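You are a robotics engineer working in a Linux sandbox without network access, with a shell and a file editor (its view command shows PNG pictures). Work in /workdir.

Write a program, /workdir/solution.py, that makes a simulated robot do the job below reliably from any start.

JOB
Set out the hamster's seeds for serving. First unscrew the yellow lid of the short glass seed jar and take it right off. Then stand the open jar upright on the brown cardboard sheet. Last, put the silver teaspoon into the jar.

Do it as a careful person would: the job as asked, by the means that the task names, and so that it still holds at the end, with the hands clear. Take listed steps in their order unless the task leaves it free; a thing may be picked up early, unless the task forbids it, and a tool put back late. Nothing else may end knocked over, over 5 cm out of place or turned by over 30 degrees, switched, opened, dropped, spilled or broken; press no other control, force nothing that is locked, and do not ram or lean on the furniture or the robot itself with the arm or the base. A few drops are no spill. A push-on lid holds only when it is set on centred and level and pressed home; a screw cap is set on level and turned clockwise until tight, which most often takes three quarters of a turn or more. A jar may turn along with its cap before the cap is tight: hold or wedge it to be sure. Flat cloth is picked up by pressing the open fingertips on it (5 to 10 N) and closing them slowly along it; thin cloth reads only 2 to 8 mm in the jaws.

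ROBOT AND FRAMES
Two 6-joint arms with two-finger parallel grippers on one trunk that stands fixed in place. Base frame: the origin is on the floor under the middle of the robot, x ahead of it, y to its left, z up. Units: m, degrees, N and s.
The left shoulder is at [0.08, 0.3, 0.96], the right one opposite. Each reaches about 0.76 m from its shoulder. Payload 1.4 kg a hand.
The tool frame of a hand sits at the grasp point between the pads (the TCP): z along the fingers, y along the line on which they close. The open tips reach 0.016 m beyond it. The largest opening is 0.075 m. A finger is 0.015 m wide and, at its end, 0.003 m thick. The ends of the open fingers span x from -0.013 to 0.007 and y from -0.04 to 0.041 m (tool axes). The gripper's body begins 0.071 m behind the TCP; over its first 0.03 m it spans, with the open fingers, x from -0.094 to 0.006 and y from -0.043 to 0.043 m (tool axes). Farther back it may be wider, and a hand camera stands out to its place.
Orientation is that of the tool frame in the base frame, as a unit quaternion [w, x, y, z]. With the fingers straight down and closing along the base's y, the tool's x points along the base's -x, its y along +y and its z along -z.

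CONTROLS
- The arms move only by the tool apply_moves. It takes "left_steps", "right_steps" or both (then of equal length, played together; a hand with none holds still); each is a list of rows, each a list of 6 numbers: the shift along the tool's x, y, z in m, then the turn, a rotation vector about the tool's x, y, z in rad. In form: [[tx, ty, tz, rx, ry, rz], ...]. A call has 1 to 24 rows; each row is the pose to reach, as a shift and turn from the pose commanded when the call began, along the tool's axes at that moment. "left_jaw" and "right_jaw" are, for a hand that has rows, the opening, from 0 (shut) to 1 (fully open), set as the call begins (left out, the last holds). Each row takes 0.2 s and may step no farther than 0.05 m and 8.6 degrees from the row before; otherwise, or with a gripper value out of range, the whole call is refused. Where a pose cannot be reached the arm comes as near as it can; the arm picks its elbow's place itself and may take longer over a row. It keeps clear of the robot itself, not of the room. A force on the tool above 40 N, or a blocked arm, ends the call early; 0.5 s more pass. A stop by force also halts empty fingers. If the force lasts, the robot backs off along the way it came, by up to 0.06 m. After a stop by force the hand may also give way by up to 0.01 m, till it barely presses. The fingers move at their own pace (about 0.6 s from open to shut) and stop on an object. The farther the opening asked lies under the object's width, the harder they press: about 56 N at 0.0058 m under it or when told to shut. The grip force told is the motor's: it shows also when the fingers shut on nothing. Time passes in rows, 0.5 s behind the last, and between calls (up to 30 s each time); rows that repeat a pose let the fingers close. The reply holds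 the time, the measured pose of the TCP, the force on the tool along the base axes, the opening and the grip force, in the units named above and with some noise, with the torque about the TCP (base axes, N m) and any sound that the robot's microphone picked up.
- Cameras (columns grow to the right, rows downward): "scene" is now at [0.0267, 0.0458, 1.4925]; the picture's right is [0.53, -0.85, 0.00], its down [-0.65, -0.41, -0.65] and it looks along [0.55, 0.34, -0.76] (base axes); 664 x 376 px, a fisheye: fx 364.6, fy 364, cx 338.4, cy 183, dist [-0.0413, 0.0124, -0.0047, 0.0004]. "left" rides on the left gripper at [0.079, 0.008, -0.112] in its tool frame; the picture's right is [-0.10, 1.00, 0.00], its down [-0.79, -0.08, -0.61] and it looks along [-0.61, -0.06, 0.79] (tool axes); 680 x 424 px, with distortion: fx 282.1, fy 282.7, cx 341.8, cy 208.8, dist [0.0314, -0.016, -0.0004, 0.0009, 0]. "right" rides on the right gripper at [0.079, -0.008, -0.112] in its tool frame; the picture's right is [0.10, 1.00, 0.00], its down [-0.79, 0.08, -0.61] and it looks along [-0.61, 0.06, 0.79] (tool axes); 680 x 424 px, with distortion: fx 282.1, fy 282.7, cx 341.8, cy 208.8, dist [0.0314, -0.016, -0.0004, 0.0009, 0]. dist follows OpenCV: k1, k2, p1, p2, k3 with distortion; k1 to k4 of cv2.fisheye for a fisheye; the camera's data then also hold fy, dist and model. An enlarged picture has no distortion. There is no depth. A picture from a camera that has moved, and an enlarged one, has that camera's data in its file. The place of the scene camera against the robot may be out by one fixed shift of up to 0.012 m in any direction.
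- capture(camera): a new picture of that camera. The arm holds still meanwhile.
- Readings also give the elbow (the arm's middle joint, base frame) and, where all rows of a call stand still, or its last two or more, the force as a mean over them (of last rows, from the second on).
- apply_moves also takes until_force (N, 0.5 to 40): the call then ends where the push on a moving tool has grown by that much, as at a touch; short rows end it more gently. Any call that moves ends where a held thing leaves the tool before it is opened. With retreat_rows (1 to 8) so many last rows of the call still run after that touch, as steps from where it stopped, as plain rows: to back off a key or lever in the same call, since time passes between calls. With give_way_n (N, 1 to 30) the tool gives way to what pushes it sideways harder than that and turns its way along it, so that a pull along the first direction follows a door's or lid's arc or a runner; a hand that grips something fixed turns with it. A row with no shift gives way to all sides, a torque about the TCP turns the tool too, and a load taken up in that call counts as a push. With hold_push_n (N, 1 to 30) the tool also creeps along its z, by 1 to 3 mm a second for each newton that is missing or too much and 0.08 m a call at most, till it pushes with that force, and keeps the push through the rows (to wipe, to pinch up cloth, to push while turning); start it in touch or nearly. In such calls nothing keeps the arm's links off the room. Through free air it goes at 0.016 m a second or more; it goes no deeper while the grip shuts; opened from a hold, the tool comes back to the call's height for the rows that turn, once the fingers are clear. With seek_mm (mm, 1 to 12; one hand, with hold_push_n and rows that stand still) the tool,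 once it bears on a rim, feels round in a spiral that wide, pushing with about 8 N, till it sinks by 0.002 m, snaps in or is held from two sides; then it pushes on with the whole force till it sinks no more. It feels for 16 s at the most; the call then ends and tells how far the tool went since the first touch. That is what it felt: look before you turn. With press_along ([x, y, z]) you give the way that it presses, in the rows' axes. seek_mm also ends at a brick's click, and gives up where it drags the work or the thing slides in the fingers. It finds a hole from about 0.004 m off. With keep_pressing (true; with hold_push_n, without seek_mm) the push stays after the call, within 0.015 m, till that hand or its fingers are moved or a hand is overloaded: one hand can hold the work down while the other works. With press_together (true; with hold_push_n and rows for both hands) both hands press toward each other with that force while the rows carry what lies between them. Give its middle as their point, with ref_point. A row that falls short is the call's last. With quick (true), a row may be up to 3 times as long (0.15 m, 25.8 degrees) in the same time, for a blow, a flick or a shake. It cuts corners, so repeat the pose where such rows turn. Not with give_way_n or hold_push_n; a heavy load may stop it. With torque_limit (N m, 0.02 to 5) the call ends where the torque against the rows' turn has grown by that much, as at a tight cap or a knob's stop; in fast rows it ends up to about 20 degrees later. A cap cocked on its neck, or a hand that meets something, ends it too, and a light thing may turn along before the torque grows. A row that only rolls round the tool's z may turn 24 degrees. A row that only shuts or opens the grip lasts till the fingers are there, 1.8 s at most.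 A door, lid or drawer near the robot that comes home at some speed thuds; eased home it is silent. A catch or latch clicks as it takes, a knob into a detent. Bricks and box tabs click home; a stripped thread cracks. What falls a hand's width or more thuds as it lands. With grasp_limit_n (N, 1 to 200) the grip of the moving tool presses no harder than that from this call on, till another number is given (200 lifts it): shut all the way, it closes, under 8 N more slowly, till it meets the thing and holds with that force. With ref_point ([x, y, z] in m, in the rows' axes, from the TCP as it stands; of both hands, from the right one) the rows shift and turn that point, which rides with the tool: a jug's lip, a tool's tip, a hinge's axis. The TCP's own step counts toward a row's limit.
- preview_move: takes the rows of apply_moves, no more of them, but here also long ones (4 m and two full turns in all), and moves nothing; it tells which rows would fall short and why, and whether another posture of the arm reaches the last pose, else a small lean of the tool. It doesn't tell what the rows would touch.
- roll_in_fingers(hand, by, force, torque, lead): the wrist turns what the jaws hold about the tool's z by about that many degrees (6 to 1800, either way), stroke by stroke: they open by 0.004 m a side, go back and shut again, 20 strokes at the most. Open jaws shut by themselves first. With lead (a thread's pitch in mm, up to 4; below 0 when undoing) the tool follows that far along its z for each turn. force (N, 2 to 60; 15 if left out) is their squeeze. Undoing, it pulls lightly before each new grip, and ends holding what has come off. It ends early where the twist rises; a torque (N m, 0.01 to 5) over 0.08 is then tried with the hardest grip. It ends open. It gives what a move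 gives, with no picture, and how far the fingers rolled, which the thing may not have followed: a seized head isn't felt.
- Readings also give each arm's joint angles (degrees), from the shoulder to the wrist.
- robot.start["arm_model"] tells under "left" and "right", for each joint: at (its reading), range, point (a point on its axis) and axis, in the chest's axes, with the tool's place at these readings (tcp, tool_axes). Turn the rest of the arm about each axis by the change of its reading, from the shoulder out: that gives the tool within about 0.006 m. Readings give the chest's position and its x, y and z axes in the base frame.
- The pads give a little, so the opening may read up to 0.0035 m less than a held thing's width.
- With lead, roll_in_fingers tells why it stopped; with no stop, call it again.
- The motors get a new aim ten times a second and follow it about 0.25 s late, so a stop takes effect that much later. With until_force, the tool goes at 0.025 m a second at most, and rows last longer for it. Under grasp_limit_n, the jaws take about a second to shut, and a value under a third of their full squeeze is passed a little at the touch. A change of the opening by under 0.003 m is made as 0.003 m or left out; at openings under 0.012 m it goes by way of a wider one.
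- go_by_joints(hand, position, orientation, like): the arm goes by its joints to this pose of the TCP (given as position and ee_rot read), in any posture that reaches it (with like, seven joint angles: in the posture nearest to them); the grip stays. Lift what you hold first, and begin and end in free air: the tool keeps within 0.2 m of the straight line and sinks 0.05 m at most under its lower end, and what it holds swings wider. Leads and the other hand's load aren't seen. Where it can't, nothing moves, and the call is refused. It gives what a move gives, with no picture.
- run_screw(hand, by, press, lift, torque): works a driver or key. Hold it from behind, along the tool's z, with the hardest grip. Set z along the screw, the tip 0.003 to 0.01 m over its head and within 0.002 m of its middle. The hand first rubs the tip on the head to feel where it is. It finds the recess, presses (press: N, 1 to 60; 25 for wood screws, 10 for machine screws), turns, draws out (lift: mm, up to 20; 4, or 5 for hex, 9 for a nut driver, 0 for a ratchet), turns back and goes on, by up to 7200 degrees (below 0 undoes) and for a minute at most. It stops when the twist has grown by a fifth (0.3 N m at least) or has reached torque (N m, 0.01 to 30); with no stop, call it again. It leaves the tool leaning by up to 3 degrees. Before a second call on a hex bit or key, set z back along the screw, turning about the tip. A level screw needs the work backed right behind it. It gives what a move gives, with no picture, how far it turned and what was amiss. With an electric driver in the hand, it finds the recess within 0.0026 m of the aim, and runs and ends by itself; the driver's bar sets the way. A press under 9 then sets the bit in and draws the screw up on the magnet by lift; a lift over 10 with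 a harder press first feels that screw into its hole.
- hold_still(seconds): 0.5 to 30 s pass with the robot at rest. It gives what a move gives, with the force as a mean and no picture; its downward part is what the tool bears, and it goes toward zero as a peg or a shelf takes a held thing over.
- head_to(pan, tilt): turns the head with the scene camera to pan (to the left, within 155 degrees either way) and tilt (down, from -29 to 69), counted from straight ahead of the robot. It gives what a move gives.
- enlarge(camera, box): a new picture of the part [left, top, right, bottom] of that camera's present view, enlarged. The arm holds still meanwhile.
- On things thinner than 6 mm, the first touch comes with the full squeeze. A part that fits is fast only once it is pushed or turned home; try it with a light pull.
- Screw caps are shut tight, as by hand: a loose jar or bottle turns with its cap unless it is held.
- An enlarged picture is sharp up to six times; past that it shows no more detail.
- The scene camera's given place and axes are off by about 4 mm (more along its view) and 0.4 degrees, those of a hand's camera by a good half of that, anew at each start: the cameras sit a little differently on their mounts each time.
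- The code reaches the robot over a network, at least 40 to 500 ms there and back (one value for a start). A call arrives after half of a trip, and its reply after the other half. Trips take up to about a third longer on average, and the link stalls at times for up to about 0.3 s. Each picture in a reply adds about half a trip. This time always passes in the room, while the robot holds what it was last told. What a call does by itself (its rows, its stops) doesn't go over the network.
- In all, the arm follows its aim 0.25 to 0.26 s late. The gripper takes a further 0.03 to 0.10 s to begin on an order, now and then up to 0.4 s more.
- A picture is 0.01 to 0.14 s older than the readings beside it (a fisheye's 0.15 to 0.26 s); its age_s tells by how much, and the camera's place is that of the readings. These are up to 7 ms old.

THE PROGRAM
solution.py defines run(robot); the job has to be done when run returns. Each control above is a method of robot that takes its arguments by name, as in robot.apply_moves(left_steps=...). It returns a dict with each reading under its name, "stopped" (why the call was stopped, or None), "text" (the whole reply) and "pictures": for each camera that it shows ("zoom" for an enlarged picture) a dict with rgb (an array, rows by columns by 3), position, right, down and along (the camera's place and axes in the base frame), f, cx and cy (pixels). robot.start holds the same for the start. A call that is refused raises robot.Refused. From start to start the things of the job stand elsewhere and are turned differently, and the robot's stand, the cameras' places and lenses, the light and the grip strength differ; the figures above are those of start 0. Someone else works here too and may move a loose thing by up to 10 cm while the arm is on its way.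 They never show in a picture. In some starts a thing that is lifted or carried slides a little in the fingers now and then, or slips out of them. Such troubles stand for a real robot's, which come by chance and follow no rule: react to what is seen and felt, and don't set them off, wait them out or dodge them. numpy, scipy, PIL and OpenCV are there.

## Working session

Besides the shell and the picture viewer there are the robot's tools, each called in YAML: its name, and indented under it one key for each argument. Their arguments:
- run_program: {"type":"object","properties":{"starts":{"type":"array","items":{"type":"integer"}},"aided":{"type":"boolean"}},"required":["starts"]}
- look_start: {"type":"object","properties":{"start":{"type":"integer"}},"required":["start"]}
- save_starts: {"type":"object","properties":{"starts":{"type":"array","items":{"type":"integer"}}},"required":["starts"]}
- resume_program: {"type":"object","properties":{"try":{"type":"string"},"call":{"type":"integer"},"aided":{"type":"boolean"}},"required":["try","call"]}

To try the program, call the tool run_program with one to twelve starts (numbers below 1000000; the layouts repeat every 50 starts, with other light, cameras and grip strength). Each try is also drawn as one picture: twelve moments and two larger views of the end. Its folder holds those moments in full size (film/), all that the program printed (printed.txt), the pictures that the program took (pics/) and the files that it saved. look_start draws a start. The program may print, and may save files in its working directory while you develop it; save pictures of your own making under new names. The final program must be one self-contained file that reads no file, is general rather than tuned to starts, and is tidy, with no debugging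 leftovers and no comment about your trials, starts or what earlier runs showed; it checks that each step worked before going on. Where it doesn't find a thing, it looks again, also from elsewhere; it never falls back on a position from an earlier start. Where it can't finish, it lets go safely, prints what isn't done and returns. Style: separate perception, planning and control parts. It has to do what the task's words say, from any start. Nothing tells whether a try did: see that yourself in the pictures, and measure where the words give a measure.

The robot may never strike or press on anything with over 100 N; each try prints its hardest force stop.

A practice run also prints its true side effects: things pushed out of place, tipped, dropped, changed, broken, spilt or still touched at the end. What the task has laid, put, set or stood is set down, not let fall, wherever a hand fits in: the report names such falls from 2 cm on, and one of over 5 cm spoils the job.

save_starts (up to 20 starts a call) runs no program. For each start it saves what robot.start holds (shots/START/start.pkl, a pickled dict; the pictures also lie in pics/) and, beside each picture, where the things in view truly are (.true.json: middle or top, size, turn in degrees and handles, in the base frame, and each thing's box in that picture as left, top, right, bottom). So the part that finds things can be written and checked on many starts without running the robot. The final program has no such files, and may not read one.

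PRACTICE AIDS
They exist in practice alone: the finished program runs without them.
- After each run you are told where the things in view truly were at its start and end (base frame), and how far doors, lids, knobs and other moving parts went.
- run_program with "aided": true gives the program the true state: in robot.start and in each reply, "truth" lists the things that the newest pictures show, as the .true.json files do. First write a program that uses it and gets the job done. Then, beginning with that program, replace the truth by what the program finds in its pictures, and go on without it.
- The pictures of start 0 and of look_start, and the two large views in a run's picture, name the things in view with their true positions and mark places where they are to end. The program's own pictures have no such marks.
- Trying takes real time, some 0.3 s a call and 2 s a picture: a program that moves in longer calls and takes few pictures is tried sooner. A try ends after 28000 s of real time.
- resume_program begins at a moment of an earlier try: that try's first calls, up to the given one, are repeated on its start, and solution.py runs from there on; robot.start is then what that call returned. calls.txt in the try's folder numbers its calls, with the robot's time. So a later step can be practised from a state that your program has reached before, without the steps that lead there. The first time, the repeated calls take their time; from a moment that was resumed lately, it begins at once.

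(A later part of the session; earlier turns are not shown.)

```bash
    """Surveys the table, does the next step that is still to do, and starts over until none is left."""

    ROUNDS = 16

    def __init__(self, robot):
        self.belief = Belief()
        self.belief.reset("scene", np.zeros(6), [0.006] * 3 + [0.005] * 3)
        self.belief.reset("table", [*WORK_AREA[0], USUAL_TABLE_HEIGHT, 0], np.zeros(4))
        self.rig, self.room = Rig(robot, self.belief), Room(self.belief)
        self.planner, self.watch = Planner(self.rig, self.room), Watch(self.rig, self.room, self.travel)
        self.engaged = set()  # hands whose fingers are around something
        self.spoon_served = False
        self.undone = "nothing has been done"

    def run(self):
        for _ in range(self.ROUNDS):
            try:
                self.withdraw()
                step = self.next_step(self.watch.survey())
                if step is None:
                    print("Done: the open jar stands on the cardboard sheet with the teaspoon in it.")
                    return
                step()
            except Trouble as trouble:
                print(f"Starting over, as {trouble}.")
        try:
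            self.withdraw()
        except Trouble as trouble:
            print(f"The hands could not be withdrawn, as {trouble}.")
        print(f"Not finished: {self.undone}.")

    def next_step(self, view):
        if not self.watch.jar_is_open:
            self.undone = "the jar is not open, not on the sheet, and the spoon is not in it"
            return self.open_jar
        if not self.watch.jar_is_on_sheet():
            self.undone = "the open jar is not on the sheet, and the spoon is not in it"
            return self.stand_jar_on_sheet
        self.undone = "the spoon is not in the jar"
        if self.spoon_served:
            return None
        if "spoon" not in self.room.things and not any(map(self.watch.find_spoon, self.watch.views(view))):
            raise Trouble("the spoon is not to be seen")
        return self.serve_spoon

    # ---- general moves

    def travel(self, hand, goal):
        self.rig.play(hand, self.planner.route(hand, goal))

    def release(self, hand, opening=JAW_SPAN, back=0.075):
        """Open the jaws and draw the fingers back from what they held."""
        self.rig.loads.pop(hand, None)
        self.rig.set_jaw(hand, opening)
        pose = self.rig.pose(hand)
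        self.engaged.discard(hand)
        self.rig.slide(hand, backed(pose, back), step=0.012)

    def lay_down(self, hand, pose, opening):
        """Lay what the hand holds on the table."""
        load = self.rig.loads[hand]
        self.travel(hand, shifted(pose, HOVER * UP))
        self.rig.lower(hand, pose)
        lying = chained(self.rig.pose(hand), load.pose)
        self.release(hand, opening, 0.05)
        self.watch.note(load.name, Sighting(lying.p[:2], heading_of(lying.R[:, 0]), 1.0))

    def withdraw(self):
        """Set down what is held, let go, and park both arms."""
        for hand in HANDS:
            load = self.rig.loads.get(hand)
            if load and load.name == "jar":
                jar = chained(self.rig.pose(hand), load.pose).p
                self.rig.lower(hand, shifted(self.rig.pose(hand), self.room.spot(jar) - jar))
            elif load and load.name == "lid":
                self.lay_down(hand, self.planner.lid_place(hand), JAW_SPAN)
            elif load:
                self.lay_down(hand, self.planner.spoon_rest(hand), 0.04)
            if hand in self.engaged:
                self.release(hand)
        for hand in HANDS:
            if gap(self.rig.pose(hand), PARKED[hand])[0] > 0.03:
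                self.travel(hand, PARKED[hand])

    def approach(self, grip, stops):
        """Bring the open fingers around the jar, checking at each stop by the hand's camera where it stands."""
        hand = grip.hand
        if self.rig.opening(hand) < JAW_SPAN - 0.002:
            self.rig.set_jaw(hand, JAW_SPAN)
        sightings = 0
        for i in range(len(stops)):
            stop = grip.stops(self.belief.pose("jar").p, stops)[i]
            (self.rig.slide if i else self.travel)(hand, stop)
            seen = self.watch.look(self.rig.hand_view(hand)).get("jar")
            sightings += bool(seen)
            if not seen and not self.watch.look(self.watch.close_up(self.belief.pose("jar").p + 0.06 * UP)).get("jar", seen is None):
                raise Trouble("the jar is not where it was")
        if not sightings:
            raise Trouble(f"the {hand} hand's camera does not show the jar")
        foot = self.belief.pose("jar").p
        self.rig.settle(hand, grip.stops(foot, stops)[-1])
        self.engaged.add(hand)
        self.rig.slide(hand, grip.pose(foot), step=0.01)
        self.rig.settle(hand, grip.pose(foot), 0.002)

    # ---- carrying the jar

    def move_jar(self, target):
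        """Carry the jar upright, just over the table, to the place that target() gives, and stand it there."""
        grip = self.planner.jar_grip(self.belief.pose("jar").p, target())
        if not grip:
            raise Trouble("no hand can carry the jar to its place")
        hand = grip.hand
        self.approach(grip, BODY_STOPS)
        self.rig.grasp(hand, "jar", (0.06, 0.07), 40.0)
        foot = self.belief.pose("jar").p
        self.rig.loads[hand] = Load("jar", relative(self.rig.pose(hand), Pose(foot, np.eye(3))), self.rig.opening(hand))
        self.room.things.discard("jar")
        self.watch.glance()
        for _ in range(3):
            way, grip = self.planner.carry(grip, foot, target())
            self.rig.settle(hand, way[0], 0.004)
            self.rig.slide(hand, *way[1:], step=0.015)
            foot = target()
            if not self.watch.glance():
                break
        self.watch.look(self.rig.hand_view(hand))
        goal = grip.pose(target())
        self.rig.settle(hand, shifted(goal, 0.01 * UP), 0.004)
        if not self.rig.lower(hand, goal):
            raise Trouble("the jar did not come to stand")
        stands = chained(self.rig.pose(hand), self.rig.loads[hand].pose).p
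        self.release(hand)
        self.watch.note("jar", Sighting(stands[:2], 0, 1.0))

    def stand_jar_on_sheet(self):
        def target():
            place = self.planner.place_on_sheet()
            if place is None:
                raise Trouble("something is in the way on the sheet")
            return place

        if self.planner.place_on_sheet() is None and "spoon" in self.room.things:
            self.move_spoon(lambda place: True)
        else:
            self.move_jar(target)

    # ---- opening the jar

    def open_jar(self):
        foot = self.belief.pose("jar").p
        plan = self.planner.opening(foot) if self.room.inland(foot) > 0.05 else None
        if not plan or plan.last - plan.first < 70:
            spot, swing = self.planner.opening_spot(foot) or (None, 0)
            if swing > (plan.last - plan.first + 20 if plan else 0):
                return self.move_jar(lambda: spot)
        if not plan:
            return self.move_spoon(lambda place: self.room.inland(place.p) > 0.15)
        self.approach(plan.hold, HOLD_STOPS)
        self.rig.grasp("right", "jar", (0.06, 0.07))
        self.belief.loosen("jar", [0.003, 0.003, 0, 0])
        self.approach(plan.lid_grip, LID_STOPS)
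        self.unscrew(plan)
        self.watch.glance()
        self.lay_down("left", self.planner.lid_place("left"), JAW_SPAN)
        self.release("right")

    def unscrew(self, plan):
        """Swing the lid round stroke by stroke, pulling lightly, until it can be lifted off."""
        foot = self.belief.pose("jar").p

        def arc(first, last, rise=0.0, base=0.0):
            count = int(abs(last - first) / 5) + 2
            return [shifted(plan.lid_grip._replace(heading=heading).pose(foot), (base + up) * UP) for heading, up
                    in zip(np.linspace(first, last, count)[1:], np.linspace(0, rise, count)[1:])]

        def spacing():
            return self.rig.pose("left").p[2] - self.rig.pose("right").p[2]

        heading = plan.lid_grip.heading
        for _ in range(int(800 / (plan.last - plan.first)) + 1):
            way = arc(heading, plan.first)
            self.rig.slide("left", *way)
            self.rig.settle("left", way[-1], 0.002)
            self.rig.grasp("left", "lid", (0.049, 0.06))
            gripped, lid = spacing(), relative(self.rig.pose("left"), Pose(foot + LID_BOTTOM * UP, np.eye(3)))
            self.rig.slide("left", *arc(plan.first, plan.last, 0.01, self.rig.pose("left").p[2] - way[-1].p[2]))
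            heading = plan.last
            self.rig.slide("left", shifted(self.rig.pose("left"), 0.018 * UP), step=0.006)
            if spacing() - gripped > 0.0075:
                self.rig.loads["left"] = Load("lid", lid, self.rig.opening("left"))
                self.rig.settle("left", arc(heading, heading, base=LID_LIFT)[-1], 0.005)
                self.rig.check_load("left")
                self.watch.outlines["jar"] = CollarOutline()
                return
            self.rig.slide("left", shifted(self.rig.pose("left"), -0.02 * UP), step=0.007)
            self.rig.set_jaw("left", 0.07)
        raise Trouble("the lid does not come off")

    # ---- the spoon

    def take_spoon(self, pinch):
        hand, planned = pinch.hand, self.belief.pose("spoon")
        self.rig.set_jaw(hand, JAW_SPAN)
        self.travel(hand, pinch.lookout(planned))
        view = self.rig.hand_view(hand)
        self.watch.look(view)
        sighting = sight_spoon(self.watch.past(view, {"jar", "lid"}), self.belief, planned)
        if np.linalg.norm(sighting.xy - planned.p[:2]) > 0.03 or not self.watch.note("spoon", sighting):
            raise Trouble("the spoon is not where it was")
        goal = pinch.pose(self.belief.pose("spoon"))
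        self.rig.set_jaw(hand, pinch.opening)
        self.rig.slide(hand, shifted(goal, HOVER * UP))
        self.rig.settle(hand, shifted(goal, HOVER * UP), 0.003)
        self.engaged.add(hand)
        self.rig.lower(hand, goal, 0.022)
        self.rig.grasp(hand, "spoon", (0.0015, 0.045 if pinch.along > 0.02 else 0.014))
        self.rig.loads[hand] = Load("spoon", pinch.held(), self.rig.opening(hand))
        self.room.things.discard("spoon")
        self.rig.slide(hand, shifted(self.rig.pose(hand), (HOVER + 0.012) * UP), step=0.008)

    def move_spoon(self, is_good):
        if "spoon" not in self.room.things:
            raise Trouble("there is no room to work")
        pinch, place = self.planner.spoon_move(is_good)
        self.take_spoon(pinch)
        self.lay_down(pinch.hand, holding(place, pinch.held()), pinch.opening)

    def serve_spoon(self):
        insertions = {}
        pinch = self.planner.serving_pinch(self.belief.pose("spoon"), insertions)
        if not pinch:
            return self.move_spoon(lambda place: self.planner.serving_pinch(place, insertions))
        hand, frame = pinch.hand, self.watch.box(self.belief.pose("jar").p[None] + 0.13 * UP)
        empty = self.rig.scene_view(frame)
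        self.take_spoon(pinch)
        insertion = self.aim_spoon(hand, insertions[pinch], frame, empty)
        foot, held = self.belief.pose("jar").p, self.rig.loads[hand].pose
        way = [holding(spoon_in_jar(insertion, foot, depth), held) for depth in (0, insertion.depth - 0.012, insertion.depth)]
        self.rig.slide(hand, way[0], step=0.008)
        self.rig.settle(hand, way[0], 0.003)
        self.rig.slide(hand, way[1], step=0.005)
        self.rig.lower(hand, way[2], 0.0)
        self.release(hand, 0.035, 0.06)
        self.travel(hand, PARKED[hand])
        self.spoon_served = handle_over_jar(self.rig.scene_view(frame), empty, self.belief) > 0.45

    def aim_spoon(self, hand, insertion, frame, empty):
        """Hold the spoon's tip over the jar's mouth, measuring in the scene camera how it sits in the fingers."""
        pinched = self.rig.loads[hand].pose
        self.belief.reset("slip", np.zeros(6), [0.004, 0.001, 0.004, 0.03, 0.12, 0.03])

        def held(belief):
            about_tip = nudged(shifted(pinched, -FINGERTIP), belief["slip"])
            return Pose(FINGERTIP + belief["slip"][:3] + turn(belief["slip"][3:]) @ (pinched.p - FINGERTIP), about_tip.R)

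        for attempt in range(5):
            if not self.planner.can_insert(hand, held(self.belief), insertion):
                insertion = self.planner.insertion(hand, held(self.belief)) or insertion
            hover = holding(spoon_in_jar(insertion, self.belief.pose("jar").p, -HOVER), held(self.belief))
            if gap(self.rig.pose(hand), hover)[0] > 0.04:
                self.travel(hand, hover)
            self.rig.settle(hand, hover, 0.003)
            view, tool = self.rig.scene_view(frame), self.rig.true_pose(hand)
            if self.watch.look(view).get("jar") is False:
                raise Trouble("the jar is not where it was")
            spoon = chained(tool(self.belief), held(self.belief))
            pixel, score = sight_spoon_aloft(view, empty, self.belief, spoon, 0.03)
            if score < 0.4:
                raise Trouble("the spoon does not show over the jar")
            self.belief.require(lambda b: view.camera(b).project(placed(chained(tool(b), held(b)), BOWL)) - pixel,
                                ["slip", "scene", *self.rig.arms[hand].names], 3.0)
            self.rig.loads[hand] = self.rig.loads[hand]._replace(pose=held(self.belief))
            if gap(spoon, chained(tool(self.belief), held(self.belief)))[0] < 0.004:
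                return insertion
            self.belief.loosen("slip", [0.002, 0, 0.002, 0, 0.03, 0])
        raise Trouble("the spoon does not keep still in the fingers")


def run(robot):
    Job(robot).run()
E
python3 - <<'E'
s=open('/workdir/src/c_perception.py').read()
s=s.replace('''# ======================================================================= perception: fitting outlines''','''def handle_over_jar(view, earlier, belief):
    """How well something new that sticks out of the jar's mouth shows, leaning in whichever way (up to 1)."""
    heights = np.linspace(0.004, 0.026, 12)[:, None]
    lines = np.array([(JAR_HEIGHT + heights) * UP + (out + heights * out / 0.04) * level(azimuth)
                      for azimuth in range(0, 360, 8) for out in np.arange(0, 0.025, 0.003)])
    return sample(change(view, earlier) * view.open, view.camera(belief).project(placed(belief.pose("jar"), lines))).mean(1).max()


# ======================================================================= perception: fitting outlines''')
open('/workdir/src/c_perception.py','w').write(s)
s=open('/workdir/src/d_planning.py').read()
s=s.replace('''    def spoon_places(self, pinch, near):
        """Free poses on the table at which the spoon can be laid from this pinch, the nearest first."""
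        held = pinch.held()
''','''    def spoon_places(self, pinch, near):
        """Free poses on the table at which the spoon can be laid from this pinch, the nearest first."""
        held = pinch.held()
''').replace('''    def spoon_move(self''','''    def spoon_rest(self, hand):
        """A tool pose that lays the held spoon back on the table."""
        held = self.rig.loads[hand].pose
        axis, along = held.R[:, 0], within(held, FINGERTIP)[0]
        pinch = Pinch(hand, along, 0, np.degrees(np.arctan2(abs(axis[0]), -np.sign(axis[0]) * axis[2])), axis[0] > 0)
        for spoon in self.spoon_places(pinch._replace(pitch=max(pinch.pitch, 46)), self.rig.pose(hand).p):
            return pinch._replace(pitch=max(pinch.pitch, 46)).pose(spoon)
        raise Trouble("there is no free place for the spoon")

    def spoon_move(self''')
open('/workdir/src/d_planning.py','w').write(s)
E
cat > dev/plantest.py <<'E'
exec(open('/workdir/dev/lib.py').read()); import time; sys.path.insert(0,'/workdir/dev')
from lay import truth,start
class R_:
    Refused=KeyError
def setup(n,T=None):
    r=R_(); r.start=dict(start(n%30)); j=Job(r); b=j.belief; T=T or truth(n)
    d=np.array(T['water dish']['centre'][:2])
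    b.reset('table',[*(d-.33),.75,0],np.zeros(4))
    for k,m in(('jar','seed jar'),('sheet','cardboard offcut'),('spoon','teaspoon')): j.watch.note(k,Sighting(T[m]['centre'][:2],T[m]['yaw'],1))
    xs,ys=np.meshgrid(*(np.arange(a,c,.01) for a,c in WORK_AREA.T)); H=np.zeros(xs.shape)
    H[(xs>d[0]-.035)&(ys>d[1]+.055)]=.25; H[np.hypot(xs-d[0]-.01,ys-d[1])<.045]=.06; H[(abs(xs-d[0]-.015)<.065)&(abs(ys-d[1]+.11)<.04)]=.1
    j.room.map_clutter(H)
    for h in HANDS:
        K=j.rig.arms[h].kinematics; q=K.inverse(PARKED[h])[0]; a=np.zeros(7); a[K.real]=q; P=K.forward(q)
        r.start[h+'_joint angles']=a; r.start[h+'_position']=P.p; r.start[h+'_ee_rot']=np.roll(Rotation.from_matrix(P.R).as_quat(),1)
    j.rig.scene_place=np.array([.031,.007,1.482])
    return j
def check(n,T=None):
    j=setup(n,T); b=j.belief; p=j.planner; t0=time.time(); foot=b.pose('jar').p; out=f'{n} '
    plan=p.opening(foot) if j.room.inland(foot)>.05 else None
    if not plan or plan.last-plan.first<70:
        sp=p.opening_spot(foot)
        if not sp: print(out,'NO SPOT'); return
        g=p.jar_grip(foot,sp[0]); way,_=p.carry(g,foot,sp[0]); out+=f"fetch {g.hand[0]}{g.pitch} to {np.round(sp[0][:2]-b['table'][:2],3)} z{way[3].p[2]-.805:.3f} "
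        foot=sp[0]; j.watch.note('jar',Sighting(foot[:2],0,1)); plan=p.opening(foot)
    out+=f"hold {plan.hold.heading} p{plan.lid_grip.pitch} {plan.first:.0f}..{plan.last:.0f} t{time.time()-t0:.0f} "; t0=time.time()
    j.rig.loads['left']=Load('lid',relative(plan.lid_grip.pose(foot),Pose(foot+LID_BOTTOM*UP,np.eye(3))),.054)
    L=p.lid_place('left'); j.rig.loads.clear(); j.watch.note('lid',Sighting(L.p[:2],0,1)); out+=f"lid{np.round(L.p[:2]-foot[:2],2)} "
    e=p.place_on_sheet(); g=p.jar_grip(foot,e); way,l=p.carry(g,foot,e); out+=f"carry {g.hand[0]}{g.pitch} z{way[3].p[2]-.809:.3f} t{time.time()-t0:.0f} "; t0=time.time()
    j.watch.note('jar',Sighting(e[:2],0,1)); b.x[b.index['jar'][2]]=.004
    kn={}; pi=p.serving_pinch(b.pose('spoon'),kn)
    if not pi:
        pm,place=p.spoon_move(lambda s:p.serving_pinch(s,kn)); pi=p.serving_pinch(place,kn); out+=f"MOVE {tuple(pm)} {np.round(place.p[:2],2)} "
    print(out+f"{pi.hand[0]}{pi.pitch}{'b' if pi.backward else 'f'} cost{kn[pi].cost:.0f} t{time.time()-t0:.0f}",flush=True)
if __name__=='__main__':
    for n in map(int,sys.argv[1:]):
        try: check(n)
        except Trouble as e: print(n,'TROUBLE',e)
E
(timeout 550 python3 dev/plantest.py $(seq 0 14) > /tmp/a.txt 2>&1 &) ; timeout 550 python3 dev/plantest.py $(seq 15 29) > /tmp/b.txt 2>&1; sleep 20; cat /tmp/a.txt /tmp/b.txt
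```

```text
0 fetch r35 to [0.09  0.065] z0.012 hold 88 p22 -115..-65 t3 lid[ 0.13 -0.01] carry l35 z0.032 t0 l80b cost8 t1
1  NO SPOT
2  NO SPOT
3 fetch r35 to [0.065 0.09 ] z0.012 hold 80 p22 -120..-70 t2 lid[0.1  0.04] carry r35 z0.032 t0 l90b cost-1 t3
4 fetch r35 to [0.065 0.065] z0.012 hold 88 p22 -110..-65 t1 lid[0.15 0.24] carry r35 z0.012 t0 MOVE ('right', -0.02, 0, 52, True) [ 0.52 -0.04] r70b cost8 t1
5 fetch r35 to [0.115 0.065] z0.012 hold 88 p22 -110..-65 t3 lid[0.13 0.02] carry r35 z0.032 t0 l70f cost-9 t0
6  NO SPOT
7 fetch r35 to [0.065 0.09 ] z0.012 hold 80 p22 -125..-70 t1 lid[ 0.18 -0.01] carry r35 z0.012 t0 l60f cost-10 t0
8  NO SPOT
9 fetch r35 to [0.065 0.09 ] z0.012 hold 80 p22 -120..-70 t2 lid[0.1  0.04] carry r35 z0.032 t0 r70b cost8 t2
10 fetch r35 to [0.115 0.065] z0.012 hold 80 p22 -105..-70 t2 lid[0.1  0.04] carry r35 z0.012 t0 r90b cost-10 t1
11 fetch r35 to [0.115 0.065] z0.012 hold 88 p22 -110..-65 t3 lid[0.1  0.04] carry r35 z0.032 t0 l70f cost-9 t0
12 TROUBLE there is no way to carry the jar
13  NO SPOT
14  NO SPOT
15  NO SPOT
16 fetch r35 to [0.14  0.065] z0.012 hold 88 p22 -115..-65 t2 lid[ 0.13 -0.01] carry r35 z0.032 t0 l70f cost-9 t0
17  NO SPOT
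18  NO SPOT
19 fetch r35 to [0.065 0.09 ] z0.012 hold 80 p22 -120..-70 t2 lid[ 0.13 -0.01] carry l35 z0.012 t0 l70f cost-5 t0
20 fetch r35 to [0.115 0.065] z0.012 hold 88 p22 -100..-65 t2 lid[-0.05  0.22] carry l35 z0.012 t0 MOVE ('right', 0.005, -15, 46, True) [ 0.49 -0.  ] l70f cost-1 t0
21 fetch r35 to [0.065 0.09 ] z0.012 hold 80 p22 -120..-70 t3 lid[ 0.13 -0.01] carry r35 z0.012 t0 l70f cost-5 t0
22  NO SPOT
23 fetch r35 to [0.09  0.065] z0.012 hold 80 p22 -110..-70 t2 lid[0.1  0.04] carry r35 z0.032 t0 r80b cost-1 t2
24 fetch r35 to [0.065 0.065] z0.012 hold 80 p22 -105..-70 t2 lid[0.1  0.04] carry r35 z0.032 t0 l60f cost-10 t0
25 fetch r35 to [0.065 0.065] z0.012 hold 88 p22 -120..-65 t2 lid[0.   0.37] carry l35 z0.012 t0 MOVE ('right', -0.02, 0, 52, False) [ 0.45 -0.  ] l70f cost-9 t1
26 fetch r35 to [0.065 0.065] z0.012 hold 80 p22 -105..-70 t2 lid[0.1  0.04] carry r35 z0.032 t0 r70b cost8 t1
27  NO SPOT
28 fetch r35 to [0.065 0.065] z0.012 hold 88 p22 -120..-65 t3 lid[0.1  0.04] carry r35 z0.012 t0 r70b cost8 t2
29 fetch r35 to [0.115 0.065] z0.012 hold 80 p22 -115..-70 t2 lid[0.1  0.04] carry r35 z0.012 t0 r90b cost-10 t2
```

```bash
cd /workdir && ls . src dev runs && wc -l src/* && cat src/a_geometry.py src/b_model.py
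```

```text
.:
dev
mont.py
pics
runs
shots
solution.py
src
start0
tab.py

dev:
base.py
dbg.py
e1.py
e2.py
e3.py
e4.py
e5.py
gt.py
lay.py
lib.py
plantest.py

runs:
003_start0
004_start0
005_start14
005_start27
005_start7
006_start12
007_start12
008_start12
009_start11
009_start19
009_start20
009_start26
009_start27
009_start4

src:
a_geometry.py
b_model.py
c_perception.py
d_planning.py
e_control.py
f_job.py
  210 src/a_geometry.py
  162 src/b_model.py
  404 src/c_perception.py
  389 src/d_planning.py
  151 src/e_control.py
  417 src/f_job.py
 1733 total
"""Open the seed jar, stand it on the cardboard sheet and put the teaspoon into it."""
import copy
import functools
import heapq
import itertools
from collections import namedtuple

import cv2
import numpy as np
from scipy import ndimage
from scipy.spatial.transform import Rotation, Slerp

# Sizes of the things of the job (m); heights count from the surface they stand on.
JAR_RADIUS, JAR_HEIGHT = 0.033, 0.098
LID_RADIUS, LID_BOTTOM, LID_TOP = 0.028, 0.086, 0.101
COLLAR_RADIUS, COLLAR_HEIGHT = 0.026, 0.0835  # the yellow ring that stays on the jar's neck
SHEET_SIZE, SHEET_THICKNESS = np.array([0.132, 0.106]), 0.004
SPOON_PROFILE = np.array([  # place along the spoon, half width, height
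    (-0.069, 0.003, 0.003), (-0.05, 0.0045, 0.002), (-0.035, 0.004, 0.0045), (-0.02, 0.003, 0.0075),
    (0.0, 0.0022, 0.0115), (0.022, 0.002, 0.0125), (0.028, 0.008, 0.011), (0.036, 0.013, 0.01),
    (0.046, 0.0145, 0.0095), (0.058, 0.0118, 0.009), (0.069, 0.004, 0.0085)])
BOWL, SPOON_TIP = np.array([0.046, 0.0, 0.007]), np.array([0.069, 0.0, 0.0085])
USUAL_TABLE_HEIGHT = 0.75
JAW_SPAN = 0.075
HANDS = ("left", "right")
UP = np.array([0.0, 0.0, 1.0])


class Trouble(Exception):
    """A step could not be done."""


# ======================================================================= geometry

Pose = namedtuple("Pose", "p R")


def turn(vector):
    return cv2.Rodrigues(np.asarray(vector, float))[0]


def turn_vector(matrix):
    return Rotation.from_matrix(matrix).as_rotvec()


def about(axis, degrees):
    return turn(np.eye(3)["xyz".index(axis)] * np.radians(degrees))


def unit(v):
    return v / (np.linalg.norm(v, axis=-1, keepdims=True) + 1e-12)


def level(heading):
    """Horizontal unit vector(s) for a heading in degrees."""
    a = np.radians(heading)
    return np.stack([np.cos(a), np.sin(a), 0 * a], -1)


def heading_of(v):
    return float(np.degrees(np.arctan2(v[1], v[0])))


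def at(xy, z):
    return np.array([xy[0], xy[1], z])


def tool_axes(heading, pitch, roll=0.0):
    """Fingers along `heading`, `pitch` degrees below level; at no roll the camera is underneath."""
    return about("z", heading) @ about("y", 90 + pitch) @ about("z", roll)


def ring(radius, z, degrees=np.arange(0, 360, 20)):
    return radius * level(degrees) + z * UP


def shifted(pose, shift):
    return Pose(pose.p + shift, pose.R)


def backed(pose, distance):
    return shifted(pose, -distance * pose.R[:, 2])


def placed(pose, points):
    """Points (or balls) given in a pose's frame, in the base frame."""
    return np.concatenate([points[..., :3] @ pose.R.T + pose.p, points[..., 3:]], -1)


def within(pose, points):
    """Points of the base frame, in a pose's frame."""
    return (points - pose.p) @ pose.R


def chained(outer, inner):
    return Pose(placed(outer, inner.p), outer.R @ inner.R)


def relative(outer, pose):
    return Pose(within(outer, pose.p), outer.R.T @ pose.R)


def nudged(pose, error):
    return Pose(pose.p + error[:3], turn(error[3:]) @ pose.R)


def gap(a, b):
    """Distance (m) and angle (degrees) between two poses."""
    return np.linalg.norm(a.p - b.p), np.degrees(np.linalg.norm(turn_vector(a.R.T @ b.R)))


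def straight(a, b, step=0.02, degrees=5.0):
    """Poses along the straight way from a (left out) to b."""
    distance, angle = gap(a, b)
    count = int(max(1, np.ceil(distance / step), np.ceil(angle / degrees)))
    parts = np.arange(1, count + 1) / count
    turns = Slerp([0, 1], Rotation.from_matrix([a.R, b.R]))(parts).as_matrix()
    return [Pose(a.p + (b.p - a.p) * s, R) for s, R in zip(parts, turns)]


class Lens:
    """The inner geometry of a picture's camera."""

    def __init__(self, picture):
        self.model = picture.get("model")
        self.dist = np.asarray(picture.get("dist", np.zeros(5)), float)
        self.focal = np.array([picture["f"], picture.get("fy", picture["f"])])
        self.centre = np.array([picture["cx"], picture["cy"]])

    def pixels(self, local):
        x, y, z = np.moveaxis(local, -1, 0)
        if self.model == "fisheye":
            r = np.hypot(x, y) + 1e-12
            t = np.arctan2(r, z)
            scale = t * np.polyval([*self.dist[::-1], 1], t * t) / r
            return np.stack([x * scale, y * scale], -1) * self.focal + self.centre
        k1, k2, p1, p2, k3 = self.dist
        u, v = x / np.maximum(z, 1e-3), y / np.maximum(z, 1e-3)
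        r2 = np.minimum(u * u + v * v, 2.5)
        scale = 1 + k1 * r2 + k2 * r2 ** 2 + k3 * r2 ** 3
        return np.stack([u * scale + 2 * p1 * u * v + p2 * (r2 + 2 * u * u),
                         v * scale + p1 * (r2 + 2 * v * v) + 2 * p2 * u * v], -1) * self.focal + self.centre


class Camera(namedtuple("Camera", "p R lens")):
    """A lens at a place; the columns of R are the picture's right, down and along."""

    def project(self, points):
        return self.lens.pixels(within(self, np.asarray(points)))


class Kinematics:
    """One arm: base yaw, three pitch joints, wrist yaw and wrist roll (angles in degrees)."""

    MASSES = np.array([1.3, 1.0, 0.45, 0.4, 0.6])
    FINGERS_DOWN = np.array([0.0, 0.0, 90.0, 90.0, 90.0, 0.0])

    def __init__(self, model, chest):
        axes = np.array(model["axis"])
        self.real = np.linalg.norm(axes, axis=1) > 0.5
        self.limits = np.array(model["range"])[self.real]
        self.zero = np.array(model["at"])[self.real]
        self.points, self.axes = np.array(model["point"])[self.real] + chest, unit(axes[self.real])
        self.tool = Pose(np.array(model["tcp"]) + chest,
                         Rotation.from_matrix(np.array(model["tool_axes"]).T).as_matrix())
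        self.tool, self.points, self.axes = self.chain(self.FINGERS_DOWN)
        self.zero = self.FINGERS_DOWN
        self.base = self.points[0]

    def chain(self, q):
        """The tool's pose, and each joint's place and axis."""
        R, t, points, axes = np.eye(3), np.zeros(3), [], []
        for point, axis, angle in zip(self.points, self.axes, np.radians(q - self.zero)):
            points.append(R @ point + t)
            axes.append(R @ axis)
            step = turn(axis * angle)
            R, t = R @ step, R @ (point - step @ point) + t
        return Pose(R @ self.tool.p + t, R @ self.tool.R), np.array(points), np.array(axes)

    def forward(self, q):
        return self.chain(q)[0]

    def weight_torques(self, q):
        tool, points, axes = self.chain(q)
        centres = np.array([points[1:3].mean(0), points[2:4].mean(0), points[4], points[5],
                            (points[5] + tool.p) / 2])
        weights = -9.8 * self.MASSES[:, None] * UP
        return np.array([axes[j] @ np.cross(centres - points[j], weights)[max(j - 1, 0):].sum(0)
                         for j in range(6)])

    def inverse(self, pose):
        """Joint angles for a pose, and the degrees they leave to the nearest limit (below 0: unreachable)."""
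        wrist0 = at(self.points[5], self.points[4][2])
        spin = pose.R @ self.tool.R.T
        wrist = pose.p + spin @ (wrist0 - self.tool.p) - self.base
        yaw = heading_of(wrist)
        pitch, swing, roll = Rotation.from_matrix(about("z", -yaw) @ spin).as_euler("YXZ", degrees=True)
        target = (about("z", -yaw) @ wrist + about("y", pitch) @ (self.points[3] - wrist0)
                  + self.base - self.points[1])
        upper, fore = (complex(v[2], v[0]) for v in np.diff(self.points[1:4], axis=0))
        target = complex(target[2], target[0])
        cosine = (abs(target) ** 2 - abs(upper) ** 2 - abs(fore) ** 2) / (2 * abs(upper) * abs(fore))
        bend = np.arccos(np.clip(cosine, -1, 1))
        elbow = bend - np.angle(fore / upper)
        shoulder, elbow = np.degrees([np.angle(target / (upper + fore * np.exp(1j * elbow))), elbow])
        signs = np.sign([self.axes[0, 2], 1, 1, 1, self.axes[4, 0], self.axes[5, 2]])
        change = np.array([yaw, shoulder, elbow, (pitch + 270) % 360 - 270 - shoulder - elbow, swing, roll])
        q = self.zero + signs * change
        slack = min((q - self.limits[:, 0]).min(), (self.limits[:, 1] - q).min())
        return q, min(slack, np.degrees(bend) - 8, 900 * (1 - cosine) - 1)


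# ======================================================================= shapes

def box(xs, ys, zs):
    return np.array(list(itertools.product(xs, ys, zs)))


def hand_parts(opening):
    """Convex parts of a gripper, as corner points in its tool frame."""
    parts = [box((-0.094, 0.004), (-0.047, 0.047), (-0.1, -0.068))]
    for side in (-1, 1):
        inner = side * opening / 2
        parts.append(np.vstack([box((-0.011, 0.006), (inner, inner + side * 0.003), (0.016,)),
                                box((-0.062, 0.003), (inner, inner + side * 0.029), (-0.064,))]))
    return parts


@functools.lru_cache(64)
def hand_balls(opening):
    """Balls (x, y, z, radius) in the tool frame that cover a gripper, its camera and its wrist."""
    balls = [(0.079, 0, -0.112, 0.02), (0.04, 0, -0.122, 0.012), (-0.044, 0, -0.115, 0.036),
             (-0.044, 0, -0.167, 0.04)]
    balls += [(x, y, -0.078, 0.014) for x in (-0.082, -0.044, -0.005) for y in (-0.036, 0, 0.036)]
    for side in (-1, 1):
        for z, xs, thick in ((0.012, (-0.008, 0.003), 0.004), (-0.012, (-0.02, 0.001), 0.01),
                             (-0.036, (-0.038, -0.018, 0.001), 0.019), (-0.06, (-0.058, -0.03, 0.001), 0.028)):
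            balls += [(x, side * (opening / 2 + y), z, 0.004) for x in xs for y in {0.003, thick - 0.002}]
    return np.array(balls)


def arm_balls(kinematics, q):
    """Balls (x, y, z, radius) in the base frame that cover an arm's links."""
    points = kinematics.chain(q)[1]
    centres = np.vstack([np.linspace(points[1], points[2], 8), np.linspace(points[2], points[3], 8)])
    radii = np.r_[np.linspace(0.04, 0.055, 8), np.linspace(0.055, 0.045, 8)]
    return np.vstack([np.c_[centres, radii], [*points[4], 0.04]])


def spoon_parts():
    sections = [box([along], (-half, half), (z - 0.001, z + 0.001)) for along, half, z in SPOON_PROFILE]
    return ([np.vstack(pair) for pair in zip(sections[:5], sections[1:6])]
            + [np.vstack([*sections[5:], box((0.036, 0.056), (0.0,), (0.002,))])])


SHAPES = {  # convex parts of each thing in its own frame, whose origin is on the surface it stands on
    "jar": [np.vstack([ring(JAR_RADIUS, 0), ring(JAR_RADIUS, 0.075), ring(LID_RADIUS, LID_TOP)])],
    "lid": [np.vstack([ring(LID_RADIUS, 0), ring(LID_RADIUS, LID_TOP - LID_BOTTOM)])],
    "sheet": [box((-1, 1), (-1, 1), (0, 1)) * at(SHEET_SIZE / 2, SHEET_THICKNESS)],
    "spoon": spoon_parts(),
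}
SPOON_BALLS = np.array([(along, 0, z, half) for along, half, z in SPOON_PROFILE])


# ======================================================================= estimation

class Belief:
    """One Gaussian over the robot's calibration errors and the places of the things."""

    def __init__(self):
        self.x, self.P, self.index = np.zeros(0), np.zeros((0, 0)), {}

    def __getitem__(self, name):
        return self.x[self.index[name]]

    def __contains__(self, name):
        return name in self.index

    def having(self, x):
        other = Belief()
        other.x, other.P, other.index = x, self.P, self.index
        return other

    def pose(self, name):
        """Where a thing stands. The table's entry is the x, y and z of its near right corner and its turn;
        the entry of a thing on it is x, y, the height over the table and its turn."""
        x, y, z, yaw = self[name]
        return Pose(np.array([x, y, z + (name != "table") * self["table"][2]]), turn(yaw * UP))

    def reset(self, name, mean, spread):
        if name not in self.index:
            self.index[name] = len(self.x) + np.arange(len(mean))
            self.x, self.P = np.pad(self.x, (0, len(mean))), np.pad(self.P, (0, len(mean)))
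        i = self.index[name]
        self.x[i], self.P[i], self.P[:, i] = mean, 0, 0
        self.P[i, i] = np.square(spread)

    def loosen(self, name, spread, keep=1.0):
        """Let an entry drift: it keeps that share of its value and gains that much spread."""
        i = self.index[name]
        self.x[i] *= keep
        self.P[i] *= keep
        self.P[:, i] *= keep
        self.P[i, i] += np.square(spread)

    def slopes(self, function, names):
        """The value of function(belief) and its derivatives by the named entries."""
        value = function(self)
        slopes = np.zeros((len(value), len(self.x)))
        for i in np.concatenate([self.index[name] for name in set(names)]):
            x = self.x.copy()
            x[i] += 1e-5
            slopes[:, i] = (function(self.having(x)) - value) / 1e-5
        return value, slopes

    def solved(self, slopes, misfit, noise):
        """Mean and covariance after measuring slopes @ (x - mean) = misfit."""
        gain = np.linalg.solve(slopes @ self.P @ slopes.T + noise, slopes @ self.P).T
        P = self.P - gain @ slopes @ self.P
        return self.x + gain @ misfit, (P + P.T) / 2

    def require(self, function, names, spread):
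        """Take in that function(belief) is zero, give or take spread."""
        value, slopes = self.slopes(function, names)
        self.x, self.P = self.solved(slopes, -value, np.diag(np.square(spread) * np.ones(len(value))))


class ArmModel:
    """Relates an arm's readings to where its tool truly is: joint offsets, sag and a local rest."""

    OFFSET_SPREAD = np.radians([0.8, 0.8, 0.8, 2.5, 2.0, 1.5])
    SAG = np.radians([0.0, 0.08, 0.08, 0.6, 0.6, 0.6])
    MOUNT_SPREAD = np.array([0.0012] * 3 + [0.0025] * 3)
    REST_SPREAD = np.array([0.0015] * 3 + [0.005] * 3)

    def __init__(self, name, kinematics, belief):
        self.kinematics = kinematics
        self.names = self.offsets, self.sag, self.rest, self.mount = [
            f"{name} {part}" for part in ("offsets", "sag", "rest", "mount")]
        belief.reset(self.offsets, np.zeros(6), self.OFFSET_SPREAD)
        belief.reset(self.sag, np.ones(6), np.full(6, 0.5))
        belief.reset(self.rest, np.zeros(6), self.REST_SPREAD)
        belief.reset(self.mount, np.zeros(6), self.MOUNT_SPREAD)

    def joint_errors(self, belief, torques):
        return np.degrees(belief[self.offsets] + belief[self.sag] * self.SAG * torques)

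    def corrector(self, q, read):
        """A function from a belief to the true pose of the tool for these readings."""
        torques, ideal = self.kinematics.weight_torques(q), self.kinematics.forward(q)

        def true_pose(belief):
            bent = self.kinematics.forward(q + self.joint_errors(belief, torques))
            return nudged(Pose(read.p + bent.p - ideal.p, bent.R @ ideal.R.T @ read.R), belief[self.rest])
        return true_pose

    def joints_for(self, belief, pose):
        """The joint readings at which the tool truly has this pose, and their slack to the limits."""
        q, slack = self.kinematics.inverse(nudged(pose, -belief[self.rest]))
        q = q - self.joint_errors(belief, self.kinematics.weight_torques(q))
        low, high = self.kinematics.limits.T
        return q, min(slack, (q - low).min(), (high - q).min())

    def sweep(self, a, b):
        """Postures from a (left out) to b, close enough together for one row each."""
        poses = [self.kinematics.forward(q) for q in np.linspace(a, b, 7)]
        distance, angle = 6 * np.max([gap(*pair) for pair in zip(poses, poses[1:])], axis=0)
        return list(np.linspace(a, b, int(max(distance / 0.028, angle / 5, np.abs(b - a).max() / 6)) + 2)[1:])

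    def travelled(self, belief, degrees):
        keep = np.exp(-degrees / 60)
        belief.loosen(self.rest, self.REST_SPREAD * np.sqrt(1 - keep ** 2), keep)
```

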